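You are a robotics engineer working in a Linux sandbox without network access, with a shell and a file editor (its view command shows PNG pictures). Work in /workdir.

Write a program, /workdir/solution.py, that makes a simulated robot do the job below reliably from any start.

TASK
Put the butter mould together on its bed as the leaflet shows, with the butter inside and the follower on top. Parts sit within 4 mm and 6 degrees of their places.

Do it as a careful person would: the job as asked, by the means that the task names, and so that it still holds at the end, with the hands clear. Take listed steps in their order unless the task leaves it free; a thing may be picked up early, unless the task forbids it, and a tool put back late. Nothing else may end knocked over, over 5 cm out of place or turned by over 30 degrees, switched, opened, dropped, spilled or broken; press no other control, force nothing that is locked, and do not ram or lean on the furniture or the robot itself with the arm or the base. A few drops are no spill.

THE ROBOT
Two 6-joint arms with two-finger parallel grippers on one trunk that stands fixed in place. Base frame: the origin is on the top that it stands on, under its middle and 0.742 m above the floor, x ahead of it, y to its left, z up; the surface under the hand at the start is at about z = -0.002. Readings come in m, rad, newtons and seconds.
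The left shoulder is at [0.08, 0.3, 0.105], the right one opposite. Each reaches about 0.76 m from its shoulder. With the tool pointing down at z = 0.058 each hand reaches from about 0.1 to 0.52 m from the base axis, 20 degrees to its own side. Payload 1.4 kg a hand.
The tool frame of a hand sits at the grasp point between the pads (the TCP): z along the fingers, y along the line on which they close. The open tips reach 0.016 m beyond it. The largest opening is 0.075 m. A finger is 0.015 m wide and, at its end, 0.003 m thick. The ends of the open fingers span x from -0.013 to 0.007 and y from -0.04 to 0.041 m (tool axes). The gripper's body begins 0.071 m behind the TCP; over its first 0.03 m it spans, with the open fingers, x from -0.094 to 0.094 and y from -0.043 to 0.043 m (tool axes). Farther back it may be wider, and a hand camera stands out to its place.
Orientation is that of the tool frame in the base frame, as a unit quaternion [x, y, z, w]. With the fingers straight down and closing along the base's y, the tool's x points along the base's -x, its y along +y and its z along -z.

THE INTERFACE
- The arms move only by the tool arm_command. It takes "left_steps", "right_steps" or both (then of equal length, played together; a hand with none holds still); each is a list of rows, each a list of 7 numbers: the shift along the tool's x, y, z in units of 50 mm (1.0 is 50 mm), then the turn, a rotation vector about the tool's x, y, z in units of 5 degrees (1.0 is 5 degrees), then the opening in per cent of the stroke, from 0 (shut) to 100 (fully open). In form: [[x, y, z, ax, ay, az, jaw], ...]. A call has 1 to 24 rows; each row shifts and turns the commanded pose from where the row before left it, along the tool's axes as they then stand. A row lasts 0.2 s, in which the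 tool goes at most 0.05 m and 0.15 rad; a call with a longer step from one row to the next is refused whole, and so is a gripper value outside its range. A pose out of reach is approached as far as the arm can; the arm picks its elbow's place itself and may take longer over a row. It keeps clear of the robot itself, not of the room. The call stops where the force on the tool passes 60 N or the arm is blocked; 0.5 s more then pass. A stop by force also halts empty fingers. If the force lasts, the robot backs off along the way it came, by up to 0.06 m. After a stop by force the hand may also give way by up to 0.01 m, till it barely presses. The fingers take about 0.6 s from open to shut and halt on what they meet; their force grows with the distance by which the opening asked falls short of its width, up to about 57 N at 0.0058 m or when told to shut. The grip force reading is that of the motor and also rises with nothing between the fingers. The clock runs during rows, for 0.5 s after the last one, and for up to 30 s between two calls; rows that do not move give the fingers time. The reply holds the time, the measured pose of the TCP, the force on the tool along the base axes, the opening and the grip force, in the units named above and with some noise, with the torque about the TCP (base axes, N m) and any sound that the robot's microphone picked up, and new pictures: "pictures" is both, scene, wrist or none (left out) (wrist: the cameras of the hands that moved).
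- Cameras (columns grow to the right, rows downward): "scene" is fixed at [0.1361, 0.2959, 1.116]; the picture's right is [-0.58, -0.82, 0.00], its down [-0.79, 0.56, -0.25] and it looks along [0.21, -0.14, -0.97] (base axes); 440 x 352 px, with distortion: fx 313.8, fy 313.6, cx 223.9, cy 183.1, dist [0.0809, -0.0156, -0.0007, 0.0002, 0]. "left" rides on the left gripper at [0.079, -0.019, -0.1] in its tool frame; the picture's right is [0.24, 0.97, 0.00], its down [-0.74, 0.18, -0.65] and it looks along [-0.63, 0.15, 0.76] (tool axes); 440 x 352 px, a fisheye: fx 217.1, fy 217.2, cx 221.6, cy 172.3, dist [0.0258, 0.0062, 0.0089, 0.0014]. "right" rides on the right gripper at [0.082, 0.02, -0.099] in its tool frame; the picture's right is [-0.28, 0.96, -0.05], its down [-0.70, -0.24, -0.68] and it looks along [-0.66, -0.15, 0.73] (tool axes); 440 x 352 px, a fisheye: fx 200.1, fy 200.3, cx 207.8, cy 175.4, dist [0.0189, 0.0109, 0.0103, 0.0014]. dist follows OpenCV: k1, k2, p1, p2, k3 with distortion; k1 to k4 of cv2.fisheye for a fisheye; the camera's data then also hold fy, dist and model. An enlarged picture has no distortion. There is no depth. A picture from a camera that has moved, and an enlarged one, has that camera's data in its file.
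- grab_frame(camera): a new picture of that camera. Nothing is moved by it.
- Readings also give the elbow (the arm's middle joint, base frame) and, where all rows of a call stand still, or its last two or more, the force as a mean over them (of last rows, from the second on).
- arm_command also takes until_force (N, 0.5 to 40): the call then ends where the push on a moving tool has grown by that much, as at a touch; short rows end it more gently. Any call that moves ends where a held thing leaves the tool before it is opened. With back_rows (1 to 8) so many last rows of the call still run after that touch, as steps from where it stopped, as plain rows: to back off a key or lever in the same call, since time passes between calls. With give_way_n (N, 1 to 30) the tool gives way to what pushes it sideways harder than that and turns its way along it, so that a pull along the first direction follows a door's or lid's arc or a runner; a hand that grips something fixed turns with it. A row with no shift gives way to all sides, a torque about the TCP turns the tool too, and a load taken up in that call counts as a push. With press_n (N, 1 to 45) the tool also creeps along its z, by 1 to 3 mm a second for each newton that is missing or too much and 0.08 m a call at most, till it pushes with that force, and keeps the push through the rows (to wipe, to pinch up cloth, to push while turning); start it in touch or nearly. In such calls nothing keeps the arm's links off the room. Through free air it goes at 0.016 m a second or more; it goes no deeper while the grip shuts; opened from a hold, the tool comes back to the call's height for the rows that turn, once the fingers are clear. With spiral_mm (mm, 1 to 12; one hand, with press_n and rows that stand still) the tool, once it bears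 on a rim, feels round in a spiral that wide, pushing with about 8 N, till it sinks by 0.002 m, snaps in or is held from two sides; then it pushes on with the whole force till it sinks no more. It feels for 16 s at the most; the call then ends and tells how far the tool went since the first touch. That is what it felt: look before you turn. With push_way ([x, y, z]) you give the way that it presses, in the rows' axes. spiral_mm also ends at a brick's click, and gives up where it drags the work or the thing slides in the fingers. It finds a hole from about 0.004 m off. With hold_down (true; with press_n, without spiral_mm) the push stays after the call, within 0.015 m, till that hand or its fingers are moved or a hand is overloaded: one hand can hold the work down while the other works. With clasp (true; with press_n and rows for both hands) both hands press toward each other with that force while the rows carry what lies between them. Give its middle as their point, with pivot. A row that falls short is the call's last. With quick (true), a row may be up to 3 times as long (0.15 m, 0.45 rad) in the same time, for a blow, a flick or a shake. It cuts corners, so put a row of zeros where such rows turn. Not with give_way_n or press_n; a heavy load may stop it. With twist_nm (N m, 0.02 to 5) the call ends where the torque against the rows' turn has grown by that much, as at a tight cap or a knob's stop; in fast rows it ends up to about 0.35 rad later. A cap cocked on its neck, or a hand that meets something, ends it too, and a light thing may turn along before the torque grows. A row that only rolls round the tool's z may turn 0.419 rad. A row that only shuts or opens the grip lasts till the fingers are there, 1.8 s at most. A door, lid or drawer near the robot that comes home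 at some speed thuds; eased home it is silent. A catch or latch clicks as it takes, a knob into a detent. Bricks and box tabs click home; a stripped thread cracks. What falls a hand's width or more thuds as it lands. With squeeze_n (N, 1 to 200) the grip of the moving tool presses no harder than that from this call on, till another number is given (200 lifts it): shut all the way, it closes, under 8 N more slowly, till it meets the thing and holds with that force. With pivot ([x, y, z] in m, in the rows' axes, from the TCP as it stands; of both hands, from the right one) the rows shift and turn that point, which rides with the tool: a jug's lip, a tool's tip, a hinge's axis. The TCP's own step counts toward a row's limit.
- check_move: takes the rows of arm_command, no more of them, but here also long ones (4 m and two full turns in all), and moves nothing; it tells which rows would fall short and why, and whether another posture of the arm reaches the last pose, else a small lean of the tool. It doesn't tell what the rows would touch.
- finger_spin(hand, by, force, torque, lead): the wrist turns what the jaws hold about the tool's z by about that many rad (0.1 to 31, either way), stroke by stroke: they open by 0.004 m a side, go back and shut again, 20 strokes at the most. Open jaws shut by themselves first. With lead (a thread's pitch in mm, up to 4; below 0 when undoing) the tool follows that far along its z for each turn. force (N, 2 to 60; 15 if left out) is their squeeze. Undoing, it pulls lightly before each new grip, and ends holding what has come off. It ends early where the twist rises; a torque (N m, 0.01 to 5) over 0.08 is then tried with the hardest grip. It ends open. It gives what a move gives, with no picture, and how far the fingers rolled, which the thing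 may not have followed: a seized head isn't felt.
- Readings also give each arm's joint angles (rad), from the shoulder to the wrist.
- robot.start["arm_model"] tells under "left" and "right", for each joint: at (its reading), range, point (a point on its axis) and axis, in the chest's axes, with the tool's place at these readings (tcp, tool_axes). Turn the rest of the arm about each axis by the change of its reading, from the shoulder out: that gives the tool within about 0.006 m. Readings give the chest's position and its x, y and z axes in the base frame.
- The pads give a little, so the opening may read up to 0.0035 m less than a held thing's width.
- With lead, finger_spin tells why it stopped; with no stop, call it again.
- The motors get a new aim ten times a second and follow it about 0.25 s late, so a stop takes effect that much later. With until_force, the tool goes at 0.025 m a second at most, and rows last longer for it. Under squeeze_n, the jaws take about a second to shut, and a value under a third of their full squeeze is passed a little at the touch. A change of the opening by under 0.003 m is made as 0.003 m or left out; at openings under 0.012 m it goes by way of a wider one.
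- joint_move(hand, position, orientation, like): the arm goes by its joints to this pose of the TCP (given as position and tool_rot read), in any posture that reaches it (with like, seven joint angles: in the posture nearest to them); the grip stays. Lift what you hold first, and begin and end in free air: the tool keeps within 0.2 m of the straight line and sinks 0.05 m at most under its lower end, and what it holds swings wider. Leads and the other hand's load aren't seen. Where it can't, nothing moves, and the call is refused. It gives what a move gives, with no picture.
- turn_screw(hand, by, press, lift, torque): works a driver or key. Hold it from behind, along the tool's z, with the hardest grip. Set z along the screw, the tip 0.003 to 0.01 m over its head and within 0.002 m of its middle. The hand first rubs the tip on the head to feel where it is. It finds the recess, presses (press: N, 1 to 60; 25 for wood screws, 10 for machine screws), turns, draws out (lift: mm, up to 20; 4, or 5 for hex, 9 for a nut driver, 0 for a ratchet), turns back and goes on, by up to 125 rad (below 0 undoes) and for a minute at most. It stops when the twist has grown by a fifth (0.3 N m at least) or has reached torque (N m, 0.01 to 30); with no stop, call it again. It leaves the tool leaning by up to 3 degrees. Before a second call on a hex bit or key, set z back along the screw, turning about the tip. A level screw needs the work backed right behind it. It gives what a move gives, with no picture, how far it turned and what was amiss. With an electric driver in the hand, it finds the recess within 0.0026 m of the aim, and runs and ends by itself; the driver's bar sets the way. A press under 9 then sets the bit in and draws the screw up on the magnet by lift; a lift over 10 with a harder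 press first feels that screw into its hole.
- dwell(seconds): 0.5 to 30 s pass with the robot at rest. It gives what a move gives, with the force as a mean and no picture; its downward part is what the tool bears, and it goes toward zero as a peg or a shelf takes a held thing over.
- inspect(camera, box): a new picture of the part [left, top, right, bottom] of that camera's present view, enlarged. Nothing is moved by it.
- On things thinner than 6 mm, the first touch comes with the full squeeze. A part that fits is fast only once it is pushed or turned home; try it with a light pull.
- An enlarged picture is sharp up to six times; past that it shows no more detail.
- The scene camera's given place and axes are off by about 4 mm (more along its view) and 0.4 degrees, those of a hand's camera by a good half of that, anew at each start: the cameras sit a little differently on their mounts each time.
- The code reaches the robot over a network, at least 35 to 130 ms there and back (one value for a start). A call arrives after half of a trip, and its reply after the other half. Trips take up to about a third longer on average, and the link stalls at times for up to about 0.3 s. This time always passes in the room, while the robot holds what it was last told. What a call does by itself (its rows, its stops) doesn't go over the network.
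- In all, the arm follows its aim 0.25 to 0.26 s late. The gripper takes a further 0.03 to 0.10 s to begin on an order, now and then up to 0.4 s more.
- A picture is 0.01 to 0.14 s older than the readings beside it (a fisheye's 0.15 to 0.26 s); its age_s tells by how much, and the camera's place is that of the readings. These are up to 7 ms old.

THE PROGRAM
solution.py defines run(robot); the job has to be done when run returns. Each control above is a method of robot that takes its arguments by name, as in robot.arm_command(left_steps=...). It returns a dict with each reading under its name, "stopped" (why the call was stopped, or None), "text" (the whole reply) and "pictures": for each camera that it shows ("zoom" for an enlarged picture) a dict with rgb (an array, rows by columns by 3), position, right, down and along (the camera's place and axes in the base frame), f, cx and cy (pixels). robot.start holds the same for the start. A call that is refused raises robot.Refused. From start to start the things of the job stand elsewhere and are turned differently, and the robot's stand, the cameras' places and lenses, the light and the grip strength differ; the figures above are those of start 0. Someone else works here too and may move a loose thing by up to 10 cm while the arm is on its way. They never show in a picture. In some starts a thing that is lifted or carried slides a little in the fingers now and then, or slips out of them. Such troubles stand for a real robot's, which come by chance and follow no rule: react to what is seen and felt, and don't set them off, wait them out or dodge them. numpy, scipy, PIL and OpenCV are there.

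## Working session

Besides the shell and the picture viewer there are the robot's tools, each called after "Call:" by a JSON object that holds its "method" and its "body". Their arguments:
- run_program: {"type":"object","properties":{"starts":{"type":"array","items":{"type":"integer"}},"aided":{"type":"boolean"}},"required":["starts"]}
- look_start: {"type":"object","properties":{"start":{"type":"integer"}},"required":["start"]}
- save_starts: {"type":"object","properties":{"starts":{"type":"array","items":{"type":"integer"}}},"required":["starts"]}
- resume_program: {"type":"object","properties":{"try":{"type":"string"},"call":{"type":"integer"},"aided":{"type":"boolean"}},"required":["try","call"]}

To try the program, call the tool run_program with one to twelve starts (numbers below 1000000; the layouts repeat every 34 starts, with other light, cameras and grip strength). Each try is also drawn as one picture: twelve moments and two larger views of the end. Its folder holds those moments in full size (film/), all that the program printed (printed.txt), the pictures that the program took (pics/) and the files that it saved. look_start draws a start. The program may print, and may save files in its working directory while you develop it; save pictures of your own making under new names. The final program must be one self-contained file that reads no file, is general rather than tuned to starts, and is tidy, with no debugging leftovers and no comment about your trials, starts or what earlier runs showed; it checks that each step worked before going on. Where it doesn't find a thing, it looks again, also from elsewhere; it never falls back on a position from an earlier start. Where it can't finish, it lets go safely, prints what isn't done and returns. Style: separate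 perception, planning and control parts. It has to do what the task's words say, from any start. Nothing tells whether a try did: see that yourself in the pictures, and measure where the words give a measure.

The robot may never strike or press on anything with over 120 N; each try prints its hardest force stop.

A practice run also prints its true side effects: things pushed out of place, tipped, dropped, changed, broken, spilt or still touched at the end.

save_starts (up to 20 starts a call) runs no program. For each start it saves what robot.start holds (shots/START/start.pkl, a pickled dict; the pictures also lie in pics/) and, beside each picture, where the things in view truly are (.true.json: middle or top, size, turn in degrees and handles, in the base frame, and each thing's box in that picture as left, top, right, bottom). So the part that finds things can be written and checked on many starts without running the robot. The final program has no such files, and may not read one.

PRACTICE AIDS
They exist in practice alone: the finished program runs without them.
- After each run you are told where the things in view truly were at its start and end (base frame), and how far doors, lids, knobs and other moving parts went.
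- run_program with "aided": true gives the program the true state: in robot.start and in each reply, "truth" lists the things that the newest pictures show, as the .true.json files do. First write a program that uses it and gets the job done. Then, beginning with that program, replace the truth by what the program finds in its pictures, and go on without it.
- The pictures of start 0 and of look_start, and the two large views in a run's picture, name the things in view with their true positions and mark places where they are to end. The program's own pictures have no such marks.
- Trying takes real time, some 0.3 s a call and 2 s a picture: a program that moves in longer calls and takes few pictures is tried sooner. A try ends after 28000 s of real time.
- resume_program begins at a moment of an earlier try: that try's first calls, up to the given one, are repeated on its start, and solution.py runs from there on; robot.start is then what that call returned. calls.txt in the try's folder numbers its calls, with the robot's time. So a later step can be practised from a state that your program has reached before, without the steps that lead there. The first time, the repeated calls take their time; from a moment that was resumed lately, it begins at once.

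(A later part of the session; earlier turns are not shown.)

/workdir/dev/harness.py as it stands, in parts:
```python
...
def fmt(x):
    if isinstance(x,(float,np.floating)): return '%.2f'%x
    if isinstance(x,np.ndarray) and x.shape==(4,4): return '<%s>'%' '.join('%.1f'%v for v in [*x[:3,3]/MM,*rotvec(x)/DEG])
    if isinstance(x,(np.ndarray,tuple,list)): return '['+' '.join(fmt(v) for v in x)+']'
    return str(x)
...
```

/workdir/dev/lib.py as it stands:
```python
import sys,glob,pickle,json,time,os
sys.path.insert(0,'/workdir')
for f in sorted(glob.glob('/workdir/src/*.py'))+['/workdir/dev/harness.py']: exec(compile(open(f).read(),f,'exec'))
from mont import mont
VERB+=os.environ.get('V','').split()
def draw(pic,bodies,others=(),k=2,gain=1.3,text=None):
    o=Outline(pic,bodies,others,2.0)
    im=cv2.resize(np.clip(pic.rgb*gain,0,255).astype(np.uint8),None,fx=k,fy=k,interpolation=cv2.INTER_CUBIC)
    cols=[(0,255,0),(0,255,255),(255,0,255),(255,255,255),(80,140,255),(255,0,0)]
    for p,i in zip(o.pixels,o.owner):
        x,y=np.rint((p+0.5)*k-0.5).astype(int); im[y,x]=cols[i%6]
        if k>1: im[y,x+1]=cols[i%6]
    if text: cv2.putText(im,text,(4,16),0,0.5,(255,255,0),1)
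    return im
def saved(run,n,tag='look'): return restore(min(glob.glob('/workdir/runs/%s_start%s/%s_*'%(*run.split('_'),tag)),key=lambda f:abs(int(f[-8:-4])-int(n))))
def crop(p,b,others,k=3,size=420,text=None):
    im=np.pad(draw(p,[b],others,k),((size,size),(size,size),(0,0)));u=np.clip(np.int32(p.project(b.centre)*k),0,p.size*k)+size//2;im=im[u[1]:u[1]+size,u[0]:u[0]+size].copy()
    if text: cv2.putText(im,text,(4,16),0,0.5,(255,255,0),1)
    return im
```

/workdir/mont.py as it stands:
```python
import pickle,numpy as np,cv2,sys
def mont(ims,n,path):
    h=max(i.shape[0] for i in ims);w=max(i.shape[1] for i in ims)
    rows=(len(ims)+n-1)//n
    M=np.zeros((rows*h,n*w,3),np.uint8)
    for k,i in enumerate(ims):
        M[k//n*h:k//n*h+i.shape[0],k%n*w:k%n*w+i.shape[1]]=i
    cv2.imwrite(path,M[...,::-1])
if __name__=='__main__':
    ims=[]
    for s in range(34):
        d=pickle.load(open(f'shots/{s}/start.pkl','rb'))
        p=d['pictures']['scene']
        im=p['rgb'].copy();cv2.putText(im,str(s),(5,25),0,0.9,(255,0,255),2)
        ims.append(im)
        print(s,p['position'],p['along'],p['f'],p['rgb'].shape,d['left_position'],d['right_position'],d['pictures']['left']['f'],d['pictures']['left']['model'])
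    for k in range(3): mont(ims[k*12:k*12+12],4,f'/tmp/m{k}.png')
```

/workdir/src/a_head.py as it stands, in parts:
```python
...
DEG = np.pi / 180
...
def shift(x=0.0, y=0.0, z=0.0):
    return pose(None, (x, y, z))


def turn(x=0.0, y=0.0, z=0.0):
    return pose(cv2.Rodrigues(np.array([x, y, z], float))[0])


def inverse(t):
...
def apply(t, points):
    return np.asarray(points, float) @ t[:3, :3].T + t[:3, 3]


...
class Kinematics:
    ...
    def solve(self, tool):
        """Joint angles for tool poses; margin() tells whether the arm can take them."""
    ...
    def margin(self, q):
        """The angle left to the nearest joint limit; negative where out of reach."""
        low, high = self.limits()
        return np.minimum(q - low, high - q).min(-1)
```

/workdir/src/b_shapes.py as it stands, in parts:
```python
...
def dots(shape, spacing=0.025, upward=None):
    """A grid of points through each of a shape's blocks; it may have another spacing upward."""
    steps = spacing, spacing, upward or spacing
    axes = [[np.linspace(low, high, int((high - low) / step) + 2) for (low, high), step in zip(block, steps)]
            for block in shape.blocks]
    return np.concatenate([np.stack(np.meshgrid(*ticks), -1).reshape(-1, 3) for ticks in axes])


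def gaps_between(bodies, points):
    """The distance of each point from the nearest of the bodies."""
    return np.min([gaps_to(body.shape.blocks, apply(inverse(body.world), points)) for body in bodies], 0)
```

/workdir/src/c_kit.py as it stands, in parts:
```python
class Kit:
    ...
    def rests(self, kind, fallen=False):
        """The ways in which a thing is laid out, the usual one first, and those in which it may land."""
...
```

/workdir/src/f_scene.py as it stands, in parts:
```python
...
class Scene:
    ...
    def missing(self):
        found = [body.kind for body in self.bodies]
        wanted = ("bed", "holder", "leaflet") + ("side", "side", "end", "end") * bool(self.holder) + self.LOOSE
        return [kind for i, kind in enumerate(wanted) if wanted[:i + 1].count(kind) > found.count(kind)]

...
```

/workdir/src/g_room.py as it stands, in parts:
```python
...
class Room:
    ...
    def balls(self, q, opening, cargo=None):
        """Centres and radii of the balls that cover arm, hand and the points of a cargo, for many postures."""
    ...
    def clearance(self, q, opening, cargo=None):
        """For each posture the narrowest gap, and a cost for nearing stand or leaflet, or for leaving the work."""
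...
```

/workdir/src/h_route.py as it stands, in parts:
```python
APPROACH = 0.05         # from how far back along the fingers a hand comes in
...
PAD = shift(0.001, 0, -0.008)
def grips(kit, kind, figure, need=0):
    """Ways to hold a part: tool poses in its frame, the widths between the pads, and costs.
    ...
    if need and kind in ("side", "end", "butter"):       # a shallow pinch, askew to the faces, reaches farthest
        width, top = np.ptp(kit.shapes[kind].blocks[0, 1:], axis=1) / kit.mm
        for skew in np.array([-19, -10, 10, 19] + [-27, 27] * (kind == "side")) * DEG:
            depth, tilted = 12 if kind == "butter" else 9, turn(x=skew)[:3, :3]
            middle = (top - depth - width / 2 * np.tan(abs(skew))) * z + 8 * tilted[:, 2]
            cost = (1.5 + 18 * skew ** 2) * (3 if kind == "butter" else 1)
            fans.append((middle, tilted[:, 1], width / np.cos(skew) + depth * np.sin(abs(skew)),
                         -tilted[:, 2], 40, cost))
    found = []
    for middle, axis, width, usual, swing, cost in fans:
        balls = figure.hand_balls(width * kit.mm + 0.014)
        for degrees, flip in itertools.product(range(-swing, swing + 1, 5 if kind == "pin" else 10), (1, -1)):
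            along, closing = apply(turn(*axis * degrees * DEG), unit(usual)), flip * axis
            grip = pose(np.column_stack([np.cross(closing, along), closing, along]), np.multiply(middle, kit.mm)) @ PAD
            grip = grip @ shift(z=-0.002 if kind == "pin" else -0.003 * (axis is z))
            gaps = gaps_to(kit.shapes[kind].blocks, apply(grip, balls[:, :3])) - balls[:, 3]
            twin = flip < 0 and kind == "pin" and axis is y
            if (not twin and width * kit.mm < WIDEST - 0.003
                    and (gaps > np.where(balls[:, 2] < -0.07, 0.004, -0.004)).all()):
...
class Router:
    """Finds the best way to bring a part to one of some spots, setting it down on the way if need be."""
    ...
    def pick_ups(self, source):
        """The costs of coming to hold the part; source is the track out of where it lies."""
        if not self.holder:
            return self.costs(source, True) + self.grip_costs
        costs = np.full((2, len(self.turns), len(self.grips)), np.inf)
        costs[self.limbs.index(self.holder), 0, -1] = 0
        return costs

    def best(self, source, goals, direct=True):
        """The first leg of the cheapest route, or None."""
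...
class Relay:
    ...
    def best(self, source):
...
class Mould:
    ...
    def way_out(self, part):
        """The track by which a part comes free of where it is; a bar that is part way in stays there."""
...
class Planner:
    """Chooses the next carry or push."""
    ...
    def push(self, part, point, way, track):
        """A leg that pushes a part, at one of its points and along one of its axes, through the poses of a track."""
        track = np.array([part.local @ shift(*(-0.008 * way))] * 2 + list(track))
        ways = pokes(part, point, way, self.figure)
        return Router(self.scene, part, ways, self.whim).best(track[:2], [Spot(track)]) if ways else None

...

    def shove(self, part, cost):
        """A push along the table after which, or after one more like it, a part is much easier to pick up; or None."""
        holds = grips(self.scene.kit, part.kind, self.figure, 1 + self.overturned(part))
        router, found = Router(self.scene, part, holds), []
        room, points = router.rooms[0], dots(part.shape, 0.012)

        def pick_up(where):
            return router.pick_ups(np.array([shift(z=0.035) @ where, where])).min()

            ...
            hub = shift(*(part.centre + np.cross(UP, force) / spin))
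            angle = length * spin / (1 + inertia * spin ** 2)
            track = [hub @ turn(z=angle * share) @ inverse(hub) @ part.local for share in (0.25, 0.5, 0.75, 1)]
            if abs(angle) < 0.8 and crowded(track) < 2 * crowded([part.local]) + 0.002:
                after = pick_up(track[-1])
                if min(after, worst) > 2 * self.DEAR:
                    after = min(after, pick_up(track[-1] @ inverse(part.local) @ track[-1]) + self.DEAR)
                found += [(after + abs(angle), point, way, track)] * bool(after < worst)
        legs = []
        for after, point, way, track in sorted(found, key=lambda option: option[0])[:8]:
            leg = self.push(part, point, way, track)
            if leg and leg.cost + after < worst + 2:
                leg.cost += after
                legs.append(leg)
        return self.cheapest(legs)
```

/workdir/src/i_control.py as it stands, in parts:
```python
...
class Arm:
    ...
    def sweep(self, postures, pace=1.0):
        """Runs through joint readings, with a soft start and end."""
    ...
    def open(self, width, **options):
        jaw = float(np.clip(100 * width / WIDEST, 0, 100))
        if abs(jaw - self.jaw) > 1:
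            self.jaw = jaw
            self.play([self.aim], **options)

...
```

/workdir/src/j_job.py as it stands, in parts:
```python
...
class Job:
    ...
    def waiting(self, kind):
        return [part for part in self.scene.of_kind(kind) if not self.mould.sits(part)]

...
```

```bash
cd /workdir && cat dev/why.py; cat > dev/why2.py <<'EOF'
# why2.py RUN n : per fan of pin grips, best margins
exec(open('/workdir/dev/lib.py').read())
job=saved(sys.argv[1],sys.argv[2],'ck');S=job.scene
p=job.waiting('pin')[0];src=job.mould.way_out(p);print(fmt(p.world),S.level)
fig=S.cameras.limbs['left'].figure;print('mount',fmt(fig.mount))
R=Router(S,p,grips(S.kit,'pin',fig,2))
tools=src[:,None,None]@R.turns[:,None]@R.grips
us=np.nonzero(tools[-1,:,:,2,2]<-0.3)
tools=np.concatenate([tools[:,us[0],us[1]],tools[-1:,us[0],us[1]]@shift(z=-APPROACH)])
mid=np.round((R.grips@inverse(PAD)@shift(z=.002))[:,2,3]/S.kit.mm)
for room in R.rooms:
    q=room.limb.kin.solve(tools);m=room.margin(q).min(0)
    for z in np.unique(mid):
        sel=np.flatnonzero((mid[us[1]]==z))
        ok=sel[m[sel]>-0.1]
        print(room.limb.hand,'fan',z,len(sel),'reach',(m[sel]>0.04).sum(),'best margin %.2f'%m[sel].max())
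        if not len(ok): continue
        w=R.widths[us[1][ok[0]]]
        g=np.array([room.clearance(q[k,ok],w+(0.008 if k else 0))[0] for k in range(3)])
        sc=np.minimum(np.minimum(g[1]+.005,np.minimum(g[0],g[2])),(m[ok]-.04)*.1)
        for i in np.argsort(-sc)[:4]:
            c,r=room.balls(q[1,ok[i]][None],w+.008)
            d={b.kind+str(j):(gaps_between([b],c[0])-r)[1:] for j,b in enumerate(room.bodies)};d['table']=(c[0,:,2]-r-S.level)[1:]
            d=sorted((v.min()*1000,k,v.argmin()+1-len(r)) for k,v in d.items())[:3]
            print('   gaps',fmt(g[:,i]*1000),'m',fmt(room.margin(q[:,ok[i]])),fmt(q[1,ok[i]]),'z',fmt(tools[1,ok[i],:3,2]),['%s %.0f b%d'%(k,v,b) for v,k,b in d])
EOF
python dev/why2.py 080_638 649
```

```text
exec(open('/workdir/dev/syn.py').read().split("if __name__")[0])
def top(S,p,text):
    im=np.full((380,440,3),255,np.uint8);f=lambda P:np.int32(np.stack([220-P[...,1]*400,340-P[...,0]*400],-1))
    for u in f(S.cells[S.bare>.6]): cv2.circle(im,tuple(u),1,(215,240,215),-1)
    for b in S.bodies+S.cameras.stand[:3]:
        for k in b.shape.blocks[:1 if b.kind=='leaflet' else 9]: cv2.polylines(im,[cv2.convexHull(f(apply(b.world,list(itertools.product(*k)))))],True,(255,0,0) if b is p else (0,0,255) if b.kind=='robot' else (0,0,0))
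    cv2.putText(im,text,(4,16),0,.5,(200,0,200));return im
ims=[]
for a in sys.argv[1:]:
    s,k=a.split(':');S=scene_of(s);r=planall(S,[s],k)
    if not r: continue
    p,goals=r;src=np.array([shift(z=.035)@p.local,p.local])
    R=Router(S,p,grips(S.kit,k,S.cameras.limbs['left'].figure,True));f=lambda c:'%d/%s'%(np.isfinite(c).sum(),fmt(c.min((1,2))))
    G=np.array([R.costs(g.track,True).min((1,2))+R.obstruction(g)+g.cost for g in goals]);G0=np.array([R.costs(g.track,False).min((1,2))+g.cost for g in goals])
    print(a,'src',f(R.costs(src,False)),f(R.costs(src,True)),'goals',fmt(G0.min(0)),fmt(G.min(0)));ims.append(top(S,p,a))
mont(ims,4,'/tmp/a.png')
<131.1 335.6 6.5 14.2 -83.8 -8.7> -0.003601618708665075
mount <81.6 -19.5 -95.1 -37.1 -29.5 73.0>
left fan -41.0 185 reach 51 best margin 0.25
   gaps [13.00 -9.67 0.90] m [-0.05 -0.05 -0.03] [0.95 0.25 2.36 1.37 0.19 -2.11] z [-0.27 -0.70 -0.66] ['table -7 b-81', 'robot12 7 b-25', 'bed0 21 b-3']
   gaps [-6.33 -12.71 -6.63] m [-0.02 0.12 -0.06] [1.10 0.48 2.31 1.41 0.26 -1.91] z [-0.15 -0.87 -0.47] ['table -7 b-81', 'robot12 3 b-25', 'follower11 6 b-3']
   gaps [15.71 -8.51 0.44] m [-0.08 -0.08 -0.06] [0.89 0.30 2.32 1.40 0.16 -2.14] z [-0.35 -0.69 -0.63] ['table -7 b-81', 'bed0 10 b-3', 'robot12 16 b-25']
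   gaps [-12.35 -17.73 7.20] m [0.00 0.15 -0.03] [1.16 0.45 2.35 1.38 0.29 -1.89] z [-0.07 -0.87 -0.49] ['table -7 b-81', 'robot12 -6 b-25', 'follower11 3 b-3']
left fan -38.0 119 reach 6 best margin 0.13
   gaps [11.11 -11.99 1.86] m [-0.05 -0.05 -0.02] [0.96 0.25 2.37 1.37 0.18 -2.10] z [-0.27 -0.70 -0.66] ['table -6 b-81', 'robot12 4 b-25', 'bed0 23 b-3']
   gaps [-8.89 -13.81 -3.58] m [-0.02 0.12 -0.06] [1.11 0.48 2.32 1.41 0.25 -1.91] z [-0.15 -0.87 -0.47] ['table -6 b-81', 'robot12 1 b-25', 'follower11 7 b-3']
   gaps [18.06 -8.00 1.48] m [-0.08 -0.08 -0.06] [0.90 0.29 2.32 1.40 0.15 -2.13] z [-0.35 -0.69 -0.63] ['table -7 b-81', 'bed0 12 b-3', 'robot12 13 b-25']
   gaps [-2.13 -9.62 -14.70] m [-0.05 0.09 -0.09] [1.05 0.51 2.27 1.44 0.22 -1.93] z [-0.24 -0.86 -0.46] ['table -7 b-81', 'robot12 8 b-24', 'follower11 11 b-3']
left fan -24.0 153 reach 47 best margin 0.20
   gaps [9.19 -12.60 6.42] m [-0.04 -0.04 -0.05] [0.96 0.26 2.36 1.40 0.11 -2.10] z [-0.35 -0.69 -0.63] ['table -5 b-81', 'robot12 2 b-25', 'bed0 23 b-3']
   gaps [13.74 -6.00 10.02] m [-0.08 -0.08 -0.08] [0.90 0.31 2.32 1.43 0.09 -2.13] z [-0.43 -0.67 -0.60] ['table -6 b-81', 'robot12 11 b-25', 'bed0 14 b-3']
   gaps [-11.83 -16.96 -0.35] m [-0.05 0.10 -0.08] [1.11 0.49 2.31 1.44 0.17 -1.90] z [-0.24 -0.86 -0.46] ['table -5 b-84', 'robot12 -1 b-33', 'follower11 16 b-3']
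   gaps [4.83 -18.35 9.50] m [-0.01 -0.01 -0.02] [1.02 0.21 2.40 1.37 0.14 -2.06] z [-0.27 -0.70 -0.66] ['table -5 b-81', 'robot12 -5 b-25', 'follower11 28 b-3']
left fan -22.0 18 reach 13 best margin 0.26
   gaps [-13.79 -19.51 -3.62] m [0.31 0.46 0.26] [0.89 -0.22 2.56 1.05 0.12 -0.75] z [-0.07 -0.26 -0.96] ['robot12 -4 b-30', 'table -2 b-83', 'bar8 46 b-3']
   gaps [-8.70 -24.23 -1.71] m [0.27 0.44 0.23] [1.04 0.06 2.48 1.09 0.22 -0.58] z [-0.04 -0.50 -0.86] ['robot12 -7 b-20', 'table -2 b-83', 'follower11 46 b-25']
   gaps [-22.76 -23.45 -22.63] m [0.31 0.40 0.26] [0.65 -0.46 2.63 1.05 -0.05 -0.99] z [-0.09 -0.01 -1.00] ['robot12 -13 b-16', 'table -1 b-83', 'bar8 20 b-3']
   gaps [-18.47 -28.09 -7.95] m [0.22 0.38 0.17] [1.13 0.35 2.38 1.15 0.30 -0.44] z [-0.01 -0.71 -0.70] ['table -18 b-25', 'robot12 -8 b-18', 'follower11 47 b-25']
left fan 0.0 380 reach 168 best margin 0.26
   gaps [1.58 -5.70 25.51] m [0.18 0.34 0.14] [0.64 0.15 2.40 1.19 0.23 0.68] z [-0.30 -0.51 -0.81] ['table -3 b-82', 'robot12 4 b-3', 'follower11 12 b-84']
   gaps [1.04 -5.94 2.07] m [0.14 0.30 0.10] [0.96 0.20 2.41 1.23 0.41 1.00] z [-0.01 -0.71 -0.70] ['table -6 b-82', 'robot12 14 b-16', 'follower11 43 b-84']
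   gaps [4.04 -6.04 24.45] m [0.13 0.29 0.09] [0.89 0.25 2.38 1.24 0.38 0.96] z [-0.10 -0.71 -0.69] ['table -6 b-82', 'robot12 16 b-70', 'follower11 29 b-84']
   gaps [4.05 -6.09 30.64] m [0.12 0.27 0.07] [0.83 0.30 2.35 1.26 0.35 0.93] z [-0.18 -0.71 -0.68] ['table -6 b-82', 'follower11 15 b-84', 'robot12 16 b-80']
right fan -41.0 185 reach 32 best margin 0.36
   gaps [-19.72 -21.60 -21.46] m [0.33 0.33 0.29] [1.32 0.88 1.51 -0.25 -0.50 -1.67] z [-0.28 0.83 -0.47] ['side2 -22 b-2', 'bed0 -17 b-7', 'bar8 -15 b-1']
   gaps [-19.35 -26.92 -14.45] m [0.20 0.23 0.22] [1.33 0.95 1.14 0.33 -0.45 -1.75] z [-0.29 0.68 -0.68] ['side2 -27 b-3', 'robot12 -13 b-15', 'bar8 -7 b-7']
   gaps [-23.27 -24.76 -24.18] m [0.35 0.35 0.32] [1.35 0.87 1.53 -0.28 -0.38 -1.65] z [-0.19 0.85 -0.49] ['bar8 -23 b-1', 'side2 -21 b-3', 'robot12 -15 b-15']
   gaps [-25.73 -28.66 -11.96] m [0.22 0.24 0.25] [1.36 0.93 1.19 0.28 -0.35 -1.72] z [-0.20 0.69 -0.69] ['side2 -29 b-3', 'robot12 -23 b-15', 'table -6 b-80']
right fan -38.0 119 reach 15 best margin 0.36
   gaps [-22.07 -21.99 -20.05] m [0.33 0.33 0.30] [1.33 0.88 1.51 -0.26 -0.49 -1.66] z [-0.28 0.83 -0.47] ['side2 -22 b-3', 'bar8 -17 b-1', 'bed0 -14 b-7']
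   gaps [-19.50 -29.27 -14.14] m [0.20 0.23 0.22] [1.34 0.95 1.15 0.32 -0.45 -1.74] z [-0.29 0.68 -0.68] ['side2 -29 b-3', 'robot12 -17 b-15', 'table -6 b-80']
   gaps [-26.14 -28.45 -18.16] m [0.18 0.21 0.18] [1.31 0.98 1.10 0.38 -0.55 -1.77] z [-0.37 0.66 -0.66] ['side2 -28 b-3', 'bar8 -10 b-7', 'robot12 -7 b-15']
   gaps [-25.52 -27.16 -26.31] m [0.35 0.35 0.33] [1.36 0.87 1.54 -0.28 -0.38 -1.64] z [-0.19 0.85 -0.49] ['bar8 -23 b-1', 'side2 -23 b-3', 'robot12 -16 b-15']
right fan -24.0 153 reach 30 best margin 0.37
   gaps [-24.83 -27.51 -14.70] m [0.20 0.22 0.20] [1.34 0.95 1.14 0.35 -0.54 -1.75] z [-0.37 0.66 -0.66] ['side2 -28 b-3', 'robot12 -21 b-15', 'table -5 b-80']
   gaps [-24.33 -24.41 -25.54] m [0.08 0.12 0.03] [1.26 1.11 0.85 0.61 -0.84 -1.88] z [-0.60 0.57 -0.57] ['side2 -24 b-3', 'bed0 -21 b-3', 'bar8 -15 b-6']
   gaps [-26.28 -26.36 -21.21] m [0.14 0.17 0.10] [1.28 1.04 0.98 0.50 -0.74 -1.83] z [-0.52 0.60 -0.60] ['side2 -26 b-3', 'bed0 -13 b-3', 'bar8 -9 b-6']
   gaps [-27.32 -27.40 -18.44] m [0.17 0.20 0.15] [1.31 0.99 1.07 0.41 -0.64 -1.79] z [-0.45 0.63 -0.63] ['side2 -27 b-3', 'robot12 -11 b-15', 'bed0 -6 b-3']
right fan -22.0 18 reach 1 best margin 0.27
   gaps [-13.34 -17.87 -11.12] m [0.03 0.09 0.19] [1.36 1.09 0.78 0.52 -0.26 -0.14] z [-0.12 0.70 -0.70] ['bed0 -18 b-3', 'robot12 -14 b-18', 'block10 -10 b-3']
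   gaps [-15.31 -59.22 -26.32] m [0.27 0.29 0.37] [1.35 0.90 1.33 -0.11 -0.30 -0.08] z [-0.11 0.86 -0.50] ['table -35 b-3', 'robot12 -13 b-20', 'bed0 -11 b-3']
right fan 0.0 380 reach 70 best margin 0.38
   gaps [-20.87 -20.93 -23.59] m [0.14 0.17 0.08] [1.30 1.04 0.98 0.51 -0.81 -1.83] z [-0.60 0.57 -0.57] ['bed0 -19 b-3', 'robot12 -18 b-25', 'table -8 b-80']
   gaps [-20.55 -24.97 -24.68] m [0.30 0.30 0.24] [1.32 0.90 1.47 -0.20 -0.76 -1.69] z [-0.52 0.75 -0.41] ['bed0 -25 b-3', 'robot12 -17 b-25', 'bar8 -14 b-1']
   gaps [-24.34 -24.55 -25.93] m [0.05 0.09 0.17] [1.25 1.18 0.77 0.53 -0.59 1.31] z [-0.37 0.66 -0.66] ['bar8 -23 b-6', 'side2 -23 b-5', 'robot12 -21 b-3']
   gaps [-28.42 -29.80 -20.16] m [0.18 0.20 0.15] [1.33 0.98 1.08 0.42 -0.71 -1.78] z [-0.52 0.60 -0.60] ['robot12 -27 b-25', 'bed0 -11 b-3', 'side2 -8 b-3']
```

```bash
cd /workdir && cat > dev/roll.py <<'EOF'
# roll.py RUN n : pick-up costs along the pin's natural roll, and push costs
exec(open('/workdir/dev/lib.py').read())
job=saved(sys.argv[1],sys.argv[2],'ck');S=job.scene;P=job.planner;P.whim=0
p=job.waiting('pin')[0];src=job.mould.way_out(p);print(fmt(p.world),S.level,S.kit.scale)
R=Router(S,p,grips(S.kit,'pin',P.figure,1))
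pick=lambda w:R.pick_ups(np.array([shift(z=0.035)@w,w])).min()
for name,z in (('apex',-65),('head',-4)):
    hub=shift(*apply(p.local,(0,0,z*S.kit.mm)))
    for a in range(-120,121,15):
        w=hub@turn(z=a*DEG)@inverse(hub)@p.local
        c=R.pick_ups(np.array([shift(z=0.035)@w,w]));i=np.unravel_index(c.argmin(),c.shape)
        track=[hub@turn(z=a*DEG*s)@inverse(hub)@p.local for s in (.25,.5,.75,1)]
        way=np.array([0,1.,0]);pt=np.array([0,0,0 if z<-10 else -0.042])
        way*=np.sign((apply(track[0],pt)-apply(p.local,pt))@p.local[:3,1])
        leg=a and P.push(p,pt-way*(.0085 if z<-10 else .0035),way,track)
        print(name,a,fmt(w[:3,3]*1000),'pick %.1f'%c.min(),'w%.0f'%(R.widths[i[2]]*1000),fmt((w@R.turns[i[1]]@R.grips[i[2]])[:3,2]),leg and '%.1f %s'%(leg.cost,fmt((p.local@leg.grip)[:3,2])))
EOF
time python dev/roll.py 080_638 649
```

```text
<131.1 335.6 6.5 14.2 -83.8 -8.7> -0.003601618708665075 1.0567215407445645
apex -120 [229.04 402.28 6.49] pick 0.0 w19 [0.00 0.00 -1.00] None
apex -105 [212.08 407.88 6.49] pick 0.0 w19 [0.00 0.00 -1.00] None
apex -90 [194.25 408.89 6.49] pick 0.0 w19 [-0.00 0.00 -1.00] None
apex -75 [176.76 405.26 6.49] pick 0.0 w19 [-0.00 0.00 -1.00] None
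apex -60 [160.81 397.22 6.49] pick 0.0 w19 [-0.05 0.07 -1.00] None
apex -45 [147.49 385.33 6.49] pick 0.6 w19 [-0.17 -0.20 -0.97] None
apex -30 [137.69 370.40 6.49] pick 0.8 w19 [-0.27 -0.16 -0.95] None
apex -15 [132.10 353.44 6.49] pick 5.3 w19 [-0.17 -0.48 -0.86] None
apex 0 [131.08 335.61 6.49] pick inf w19 [-0.41 -0.25 0.88] 0
apex 15 [134.72 318.12 6.49] pick inf w19 [-0.33 -0.35 0.88] 3.1 [-0.43 -0.25 -0.87]
apex 30 [142.75 302.17 6.49] pick 4.8 w19 [-0.36 0.07 -0.93] 7.4 [-0.50 -0.00 -0.87]
apex 45 [154.64 288.85 6.49] pick 0.7 w19 [-0.36 -0.03 -0.93] None
apex 60 [169.58 279.06 6.49] pick 0.2 w19 [-0.22 -0.45 -0.86] None
apex 75 [186.54 273.46 6.49] pick 0.1 w19 [-0.05 -0.26 -0.97] None
apex 90 [204.37 272.45 6.49] pick 2.9 w7 [0.03 -0.34 -0.94] None
apex 105 [221.85 276.08 6.49] pick 3.2 w7 [0.14 -0.40 -0.91] None
apex 120 [237.80 284.12 6.49] pick 4.2 w7 [0.28 -0.41 -0.86] None
head -120 [137.11 339.71 6.49] pick 1.4 w19 [-0.39 -0.28 -0.88] None
head -105 [136.07 340.06 6.49] pick 2.5 w19 [-0.29 -0.29 -0.91] None
head -90 [134.97 340.12 6.49] pick 6.2 w19 [-0.47 -0.22 -0.86] 9.7 [-0.13 -0.22 -0.97]
head -75 [133.89 339.89 6.49] pick 6.3 w19 [-0.47 -0.17 -0.87] 1.1 [-0.13 -0.22 -0.97]
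head -60 [132.91 339.40 6.49] pick 6.5 w19 [-0.41 -0.29 -0.87] 1.0 [-0.22 -0.13 -0.97]
head -45 [132.09 338.67 6.49] pick 5.0 w63 [-0.39 -0.33 -0.86] 1.0 [-0.26 -0.00 -0.97]
head -30 [131.49 337.75 6.49] pick 6.6 w19 [-0.44 -0.34 -0.83] 1.0 [-0.26 -0.00 -0.97]
head -15 [131.14 336.71 6.49] pick 7.1 w19 [-0.34 -0.44 -0.83] 1.0 [-0.26 -0.00 -0.97]
head 0 [131.08 335.61 6.49] pick inf w19 [-0.41 -0.25 0.88] 0
head 15 [131.31 334.53 6.49] pick inf w19 [-0.33 -0.35 0.88] None
head 30 [131.80 333.55 6.49] pick inf w19 [-0.22 -0.42 0.88] None
head 45 [132.53 332.73 6.49] pick 4.0 w19 [-0.50 -0.22 -0.83] None
head 60 [133.45 332.13 6.49] pick 2.3 w19 [-0.43 -0.35 -0.83] None
head 75 [134.49 331.78 6.49] pick 4.5 w19 [-0.32 -0.45 -0.83] None
head 90 [135.59 331.72 6.49] pick 6.5 w19 [-0.47 -0.28 -0.83] None
head 105 [136.67 331.95 6.49] pick 6.2 w19 [-0.47 -0.16 -0.87] None
head 120 [137.65 332.44 6.49] pick 6.5 w19 [-0.42 -0.27 -0.87] None
real	0m30.021s
user	0m30.461s
sys	0m0.340s
```

```bash
cd /workdir && cat > /tmp/t.py <<'EOF'
exec(open('/workdir/dev/lib.py').read())
import inspect,textwrap
src=open('/workdir/src/h_route.py').read()
s=src[src.index('    def shove('):]
s=s.replace("[:8]:","[:80]:").replace("            if leg and leg.cost + after","            print('%.1f'%after,fmt(point*1000),way,fmt(track[-1]),leg and leg.cost)\n            if leg and leg.cost + after")
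exec(textwrap.dedent(s));Planner.shove=shove
job=saved('080_638',649,'ck');S=job.scene;P=job.planner;P.whim=0
p=job.waiting('pin')[0];job.mould.way_out(p)
print(P.shove(p,np.inf))
print(S.missing())
EOF
time python /tmp/t.py; grep -n "explored\|survey" runs/080_start638/log.txt
```

```text
0.9 [1.76 -6.57 8.45] [-0. -0. -1.] <173.6 337.2 6.5 44.4 -73.5 26.1> None
1.3 [-1.76 6.57 8.45] [-0. -0. -1.] <173.3 340.3 6.5 -18.0 -85.7 -43.3> None
2.1 [0.61 -8.98 -6.18] [0. 1. 0.] <135.6 358.1 6.5 -8.0 -86.0 -32.9> None
2.2 [-0.25 -3.70 -14.70] [0. 1. 0.] <134.6 360.9 6.5 -2.4 -85.8 -26.9> None
3.5 [0.00 -8.98 0.00] [0. 1. 0.] <134.9 355.0 6.5 -7.8 -86.0 -32.6> None
3.9 [0.00 0.00 8.45] [-0. -0. -1.] <176.0 338.9 6.5 14.2 -83.8 -8.7> None
3.9 [0.00 0.00 -8.45] [-0. -0. -1.] <176.0 338.9 6.5 14.2 -83.8 -8.7> None
4.3 [-0.72 2.70 -8.45] [-0. -0. -1.] <175.5 339.2 6.5 -0.2 -85.7 -24.5> None
4.4 [0.72 -2.70 -8.45] [-0. -0. -1.] <175.5 338.6 6.5 28.2 -80.1 7.1> None
4.8 [-0.72 2.70 -8.45] [-0. -0. -1.] <150.6 339.1 6.5 7.8 -84.9 -15.7> None
4.8 [-1.76 6.57 8.45] [-0. -0. -1.] <149.4 341.6 6.5 0.1 -85.7 -24.2> None
5.6 [-0.61 -8.98 6.18] [0. 1. 0.] <134.0 352.2 6.5 -6.2 -86.0 -30.9> None
6.9 [0.00 0.00 8.45] [-0. -0. -1.] <151.0 337.1 6.5 14.2 -83.8 -8.7> None
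6.9 [0.00 0.00 -8.45] [-0. -0. -1.] <151.0 337.1 6.5 14.2 -83.8 -8.7> None
7.0 [0.25 3.70 -48.70] [-0. -1. -0.] <131.7 340.0 6.5 -7.3 -86.0 -32.0> 0.8870966366800861
7.3 [0.61 8.98 -6.18] [-0. -1. -0.] <138.4 313.8 6.5 35.5 -77.5 15.5> 2.248623147898075
8.7 [1.76 -6.57 8.45] [-0. -0. -1.] <150.1 332.4 6.5 27.9 -80.2 6.8> None
8.7 [-0.61 8.98 6.18] [-0. -1. -0.] <136.2 319.5 6.5 33.8 -78.1 13.6> None
9.2 [-0.25 3.70 -14.70] [-0. -1. -0.] <137.5 310.9 6.5 30.3 -79.4 9.5> 1.614253725659593
9.4 [0.00 8.98 0.00] [-0. -1. -0.] <137.3 316.8 6.5 35.2 -77.6 15.2> 7.227132862229769
10.4 [0.25 -3.70 -48.70] [0. 1. 0.] <132.7 331.4 6.5 34.8 -77.8 14.7> None
12.3 [0.72 -2.70 -8.45] [-0. -0. -1.] <150.9 335.1 6.5 20.5 -82.4 -1.7> None
19.2 [0.00 -3.70 -31.70] [0. 1. 0.] <129.4 343.1 6.5 30.1 -79.5 9.4> None
<__main__.Leg object at 0x7f5f1b6a1e80>
['pin']
25:43 76 survey [pin pin] 1.06
38:71 129 explored [pin]
49:98 165 explored [pin]
60:127 201 explored [pin]
71:158 238 explored [pin]
913:796 1378 explored [pin]
925:823 1410 explored []
real	0m24.084s
user	0m23.881s
sys	0m0.396s
```

```bash
cd /workdir && ls runs/074_start638; wc -l runs/074_start638/calls.txt; tail -330 runs/074_start638/calls.txt | cut -c1-200 | head -40
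```

```text
calls.txt
film.png
printed.txt
solution.py
882 runs/074_start638/calls.txt
553 589.2 s arm_command
554 590.4 s arm_command
555 591.6 s arm_command
556 592.6 s arm_command
557 593.6 s arm_command
558 594.8 s arm_command
559 595.9 s arm_command
560 597.1 s arm_command
561 598.3 s arm_command
562 599.5 s arm_command
563 600.5 s arm_command
564 600.6 s grab_frame
565 600.7 s inspect
566 600.8 s inspect
567 600.8 s inspect
568 603.2 s arm_command
569 605.0 s arm_command
570 605.0 s grab_frame
571 605.1 s inspect
572 605.2 s inspect
573 605.3 s inspect
574 613.8 s arm_command
575 613.9 s grab_frame
576 615.8 s arm_command
577 616.6 s arm_command
578 618.6 s arm_command
579 618.7 s grab_frame
580 618.8 s inspect
581 618.9 s inspect
582 619.0 s inspect
583 625.5 s arm_command
584 626.5 s arm_command
585 627.6 s arm_command
586 628.8 s arm_command
587 630.0 s arm_command
588 631.1 s arm_command
589 632.1 s arm_command
590 633.1 s arm_command
591 634.1 s arm_command
592 635.9 s arm_command
```

```bash
cd /workdir && python - <<'EOF'
f='src/h_route.py';s=open(f).read()
old=s[s.index("        legs = []\n        for after, point, way, track in sorted(found"):]
new='''        best = None
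        for after, point, way, track in sorted(found, key=lambda option: option[0]):
            bound = best.cost if best else worst + 2
            leg = after < bound and self.push(part, point, way, track)
            if leg and leg.cost + after < bound:
                best, leg.cost = leg, leg.cost + after
        return best
'''
open(f,'w').write(s.replace(old,new))
EOF
nproc; free -g | head -2
cat > dev/sweep.py <<'EOF'
# sweep.py RUN n seed count : lying pins put at random near the stand; what the planner does
exec(open('/workdir/dev/lib.py').read())
job=saved(sys.argv[1],sys.argv[2],'ck');S=job.scene;P=job.planner;P.whim=0
p=job.waiting('pin')[0];rng=np.random.default_rng(int(sys.argv[3]));n=0;easy=0
others=[b for b in S.bodies+S.cameras.stand if b is not p]
while n<int(sys.argv[4]):
    x,y,a=rng.uniform((.02,.05,-180),(.2,.47,180))
    if n==0 and sys.argv[3]=='0': x,y,a=.147,.371,-68
    if n==1 and sys.argv[3]=='0': x,y,a=.147,.371,112
    p.local=shift(x,y,S.level)@turn(z=a*DEG)@S.kit.rests('pin')[0]
    if gaps_between(others,apply(p.local,dots(p.shape,.006))).min()<.004: continue
    n+=1;src=job.mould.way_out(p)
    c=Router(S,p,grips(S.kit,'pin',P.figure,1)).pick_ups(src).min()
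    if c<6 and (n>2 or sys.argv[3]!='0'): easy+=1;continue
    t=time.time();l=P.shove(p,c+3)
    print('%.3f %.3f %4.0f pick %.1f'%(x,y,a,c),l and 'shove %.1f %s'%(l.cost,l.limb.hand),'%.0fs'%(time.time()-t),flush=True)
print('easy',easy)
EOF
for s in 0 1; do OMP_NUM_THREADS=1 timeout 500 python dev/sweep.py 080_638 649 $s 50 > /tmp/sw$s.txt 2>&1 & done; wait; cat /tmp/sw?.txt
```

```text
2
               total        used        free      shared  buff/cache   available
Mem:               3           0           3           0           0           3
0.147 0.371  -68 pick 1.1 None 0s
0.147 0.371  112 pick 1.2 None 0s
0.150 0.271  -68 pick inf shove 9.5 left 22s
0.156 0.265  154 pick inf shove 20.4 left 23s
0.091 0.432   22 pick 6.6 None 15s
0.033 0.080  133 pick 8.2 shove 4.0 right 25s
0.181 0.295 -166 pick inf shove 5.5 left 22s
0.148 0.289  117 pick inf shove 7.4 left 21s
0.156 0.234   32 pick 7.5 None 9s
0.149 0.321   40 pick inf shove 3.7 left 19s
0.168 0.296   -8 pick inf shove 13.2 left 26s
easy 39
0.193 0.354   15 pick 7.0 shove 1.7 left 24s
0.160 0.307  150 pick 8.5 None 14s
0.069 0.053   52 pick inf shove 12.6 right 21s
0.151 0.325  -25 pick 10.1 shove 8.9 left 18s
0.126 0.403   82 pick 10.0 shove 6.2 left 18s
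0.157 0.301  150 pick inf shove 9.9 left 18s
0.026 0.128   63 pick 10.2 shove 2.6 left 17s
0.028 0.123 -111 pick 8.8 shove 1.9 left 14s
0.190 0.323   31 pick 8.9 shove 1.8 left 20s
easy 41
```

```bash
cd /workdir && cat runs/074_start638/printed.txt; python - <<'EOF'
L=[l.split() for l in open('/workdir/runs/074_start638/calls.txt')]
L=[l for l in L if l[0].isdigit()]
out='';t0=0
for l in L[560:]:
    t=float(l[1])
    if t-t0>6: out+='\n%s %s (+%.0f) '%(l[0],l[1],t-t0)
    out+=l[3][0];t0=t
print(out)
EOF
```

```text
Stopped: the hands cannot get at what comes next.
Not in place: pin, butter, follower.

561 598.3 (+598) aaagiiiaagiii
574 613.8 (+8) agaaagiii
583 625.5 (+6) aaaaaaaaaagiii
597 650.9 (+15) aagagiiaaagiiaaaagii
617 674.7 (+7) aag
620 685.8 (+6) aagiiiaagiiiaaaaaaagiiiaagiiiaaagiii
656 730.4 (+9) agaaaagiii
666 747.5 (+7) aaaaaaagiii
677 762.4 (+7) aaagiiigiiiaagiiiiiiiigiiiiiigiiiiiiii
715 807.7 (+32) agaaagiiiaaaaaaaaaaaaaaaagiii
744 868.6 (+30) aaagiiiaaaaaaaaaaaagiii
767 904.1 (+16) aaaaaaagiii
778 932.4 (+16) aaaaaaagiii
789 960.2 (+16) aaaaaagiii
799 982.8 (+15) aaaaaaagiii
810 1009.8 (+15) aaaaaagii
819 1031.8 (+15) aaaaaagiii
829 1055.1 (+16) aaaaaagiii
839 1079.6 (+15) aaaaagii
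847 1100.3 (+15) aaaaagiii
856 1123.7 (+16) aaaaagiii
865 1145.5 (+17) aaaaaagiiiaaaaaaaa
```

View /workdir/runs/074_start638/film.png

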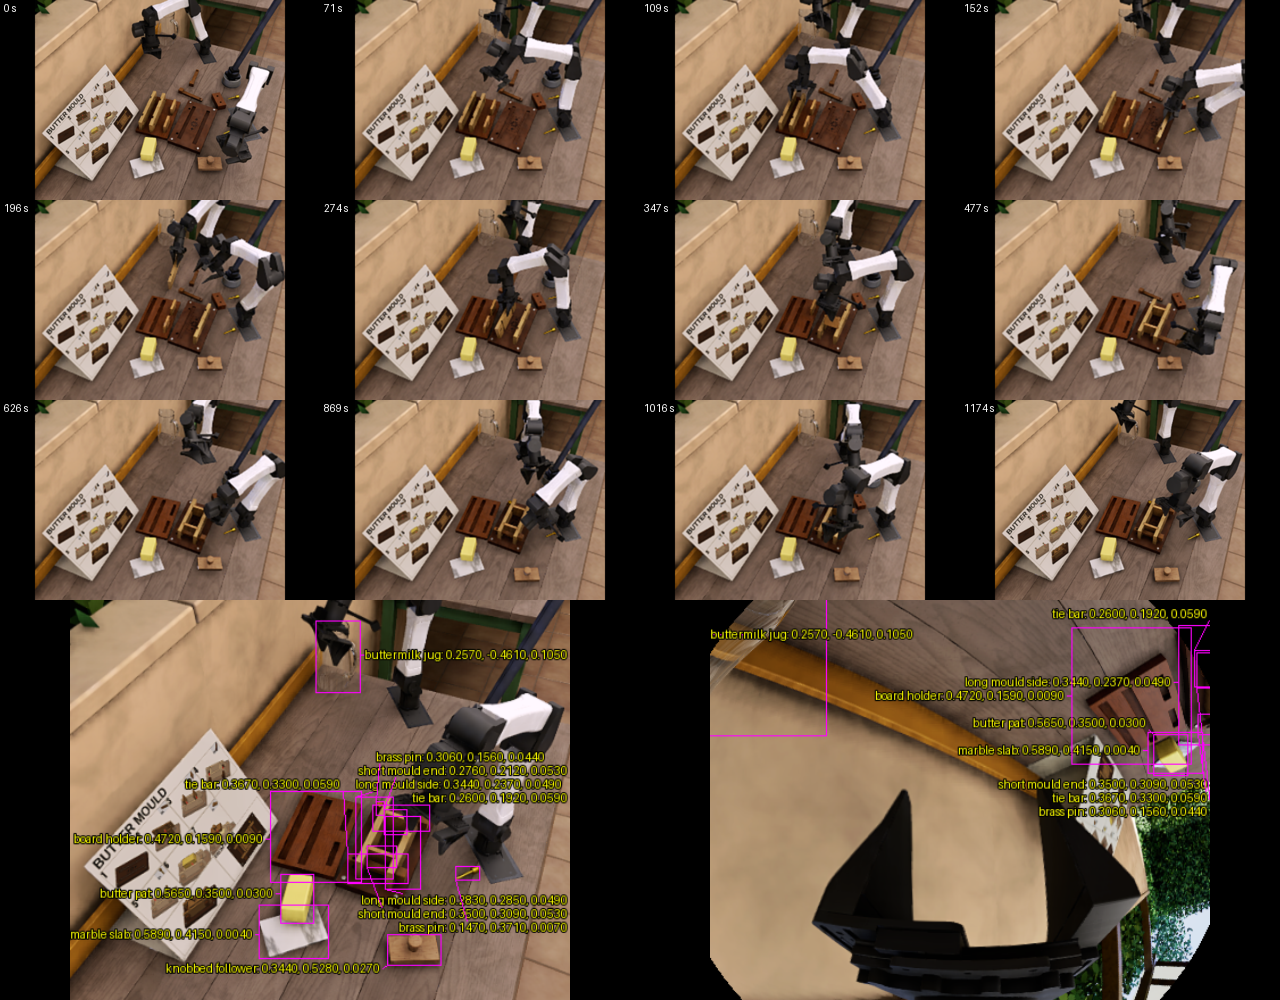

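```bash
cd /workdir && cat > dev/sweep2.py <<'EOF'
# sweep2.py RUN n part : pins with the head against the foot's plate
exec(open('/workdir/dev/lib.py').read())
job=saved(sys.argv[1],sys.argv[2],'ck');S=job.scene;P=job.planner;P.whim=0
p=job.waiting('pin')[0]
others=[b for b in S.bodies if b is not p]
cases=[(.147,.371,22)]+[(hx+.0225*np.cos(a*DEG),hy+.0225*np.sin(a*DEG),a) for hx in (.114,.126) for hy in (.26,.30,.335,.365) for a in (-60,-25,0,25,60)]
for x,y,a in cases[int(sys.argv[3])::2]:
    p.local=shift(x,y,S.level)@turn(z=a*DEG)@S.kit.rests('pin')[0]
    if gaps_between(others,apply(p.local,dots(p.shape,.006))).min()<.004: continue
    src=job.mould.way_out(p)
    c=Router(S,p,grips(S.kit,'pin',P.figure,1)).pick_ups(src).min()
    t=time.time();l=c>6 and P.shove(p,c+3)
    print('head',fmt(p.local[:2,3]*1000),'%4.0f pick %.1f'%(a,c),l and 'shove %.1f %s to %s %.0f'%(l.cost,l.limb.hand,fmt(l.spot.track[-1][:2,3]*1000),np.arctan2(*-l.spot.track[-1][1::-1,2])/DEG),'%.0fs'%(time.time()-t),flush=True)
EOF
for s in 0 1; do OMP_NUM_THREADS=1 timeout 560 python dev/sweep2.py 080_638 649 $s > /tmp/sw$s.txt 2>&1 & done; wait; cat /tmp/sw?.txt | sort
```

```text
head [113.45 260.00]    0 pick inf None 18s
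head [113.45 300.00]    0 pick inf None 20s
head [113.45 335.00]    0 pick inf None 19s
head [113.45 365.00]    0 pick inf shove 15.6 left to [118.66 390.03] -24 20s
head [113.50 259.77]   25 pick inf None 19s
head [113.50 260.23]  -25 pick inf None 17s
head [113.50 299.77]   25 pick inf None 19s
head [113.50 300.23]  -25 pick inf None 19s
head [113.50 334.77]   25 pick inf None 20s
head [113.50 335.23]  -25 pick inf shove 26.5 left to [116.40 338.75] -54 19s
head [113.50 364.77]   25 pick inf shove 25.0 left to [107.64 389.66] 1 20s
head [113.50 365.23]  -25 pick inf shove 16.0 left to [116.40 368.75] -54 16s
head [113.73 259.52]   60 pick inf None 18s
head [113.73 260.48]  -60 pick 8.7 None 5s
head [113.73 299.52]   60 pick inf None 16s
head [113.73 300.48]  -60 pick inf None 17s
head [113.73 334.52]   60 pick inf None 15s
head [113.73 335.48]  -60 pick inf None 15s
head [113.73 364.52]   60 pick inf None 17s
head [113.73 365.48]  -60 pick 11.3 None 11s
head [125.45 260.00]    0 pick inf None 22s
head [125.45 300.00]    0 pick inf None 25s
head [125.45 335.00]    0 pick 11.7 None 16s
head [125.45 365.00]    0 pick 7.8 shove 5.4 left to [130.66 390.03] -24 17s
head [125.50 259.77]   25 pick inf None 20s
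head [125.50 260.23]  -25 pick inf None 18s
head [125.50 299.77]   25 pick inf shove 13.5 left to [140.80 279.28] 49 18s
head [125.50 300.23]  -25 pick inf None 18s
head [125.50 334.77]   25 pick inf shove 4.6 left to [140.80 314.28] 49 16s
head [125.50 335.23]  -25 pick inf shove 11.9 left to [128.40 338.75] -54 20s
head [125.50 364.77]   25 pick inf shove 3.7 left to [140.80 344.28] 49 15s
head [125.50 365.23]  -25 pick 5.0 False 0s
head [125.63 362.37]   22 pick inf shove 3.8 left to [139.84 341.11] 46 15s
head [125.73 259.52]   60 pick inf shove 23.9 right to [139.08 273.39] 79 25s
head [125.73 260.48]  -60 pick inf None 19s
head [125.73 299.52]   60 pick inf shove 17.4 left to [130.12 298.30] 89 21s
head [125.73 300.48]  -60 pick inf shove 28.3 left to [130.12 301.70] -89 22s
head [125.73 334.52]   60 pick 9.9 None 17s
head [125.73 335.48]  -60 pick inf shove 13.5 left to [139.08 321.61] -79 24s
head [125.73 364.52]   60 pick 7.7 None 17s
head [125.73 365.48]  -60 pick 7.9 None 18s
```

```bash
cd /workdir && cp -r src /tmp/src_before_skew && python - <<'EOF'
f='src/h_route.py';s=open(f).read()
old='''    found = []
    for middle, axis, width, usual, swing, cost in fans:
'''
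new='''    if need and kind == "pin":      # fingers that shut askew on the shaft swing it round
        for skew in np.array([-45, -30, 30, 45]) * DEG:
            fans.append(((0, 0, -39), turn(x=skew)[:3, 1], 7 / np.cos(skew) + 6 * np.tan(abs(skew)), x, 40,
                         2.5 + 4 * skew ** 2))
'''+old
open(f,'w').write(s.replace(old,new))
EOF
sed -i 's/l=c>6 and P.shove/l=len(sys.argv)<5 and c>6 and P.shove/' dev/sweep2.py
for s in 0 1; do OMP_NUM_THREADS=1 timeout 560 python dev/sweep2.py 080_638 649 $s x > /tmp/sw$s.txt 2>&1 & done; wait; cat /tmp/sw?.txt | sort
```

```text
head [113.45 260.00]    0 pick 9.3 False 0s
head [113.45 300.00]    0 pick 8.9 False 0s
head [113.45 335.00]    0 pick 8.7 False 0s
head [113.45 365.00]    0 pick 7.4 False 0s
head [113.50 259.77]   25 pick 7.3 False 0s
head [113.50 260.23]  -25 pick inf False 0s
head [113.50 299.77]   25 pick 6.5 False 0s
head [113.50 300.23]  -25 pick inf False 0s
head [113.50 334.77]   25 pick 6.5 False 0s
head [113.50 335.23]  -25 pick 12.7 False 0s
head [113.50 364.77]   25 pick 6.6 False 0s
head [113.50 365.23]  -25 pick 11.3 False 0s
head [113.73 259.52]   60 pick inf False 0s
head [113.73 260.48]  -60 pick 8.7 False 0s
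head [113.73 299.52]   60 pick 13.1 False 0s
head [113.73 300.48]  -60 pick inf False 0s
head [113.73 334.52]   60 pick 11.0 False 0s
head [113.73 335.48]  -60 pick inf False 0s
head [113.73 364.52]   60 pick 8.1 False 0s
head [113.73 365.48]  -60 pick 11.3 False 0s
head [125.45 260.00]    0 pick 8.6 False 0s
head [125.45 300.00]    0 pick 8.6 False 0s
head [125.45 335.00]    0 pick 8.6 False 0s
head [125.45 365.00]    0 pick 6.5 False 0s
head [125.50 259.77]   25 pick 6.4 False 0s
head [125.50 260.23]  -25 pick inf False 0s
head [125.50 299.77]   25 pick 6.4 False 0s
head [125.50 300.23]  -25 pick inf False 0s
head [125.50 334.77]   25 pick 6.5 False 0s
head [125.50 335.23]  -25 pick 12.5 False 0s
head [125.50 364.77]   25 pick 6.5 False 0s
head [125.50 365.23]  -25 pick 5.0 False 0s
head [125.63 362.37]   22 pick 6.5 False 0s
head [125.73 259.52]   60 pick inf False 0s
head [125.73 260.48]  -60 pick 11.4 False 0s
head [125.73 299.52]   60 pick 11.3 False 0s
head [125.73 300.48]  -60 pick 15.4 False 0s
head [125.73 334.52]   60 pick 6.7 False 0s
head [125.73 335.48]  -60 pick 14.7 False 0s
head [125.73 364.52]   60 pick 6.5 False 0s
head [125.73 365.48]  -60 pick 7.9 False 0s
```

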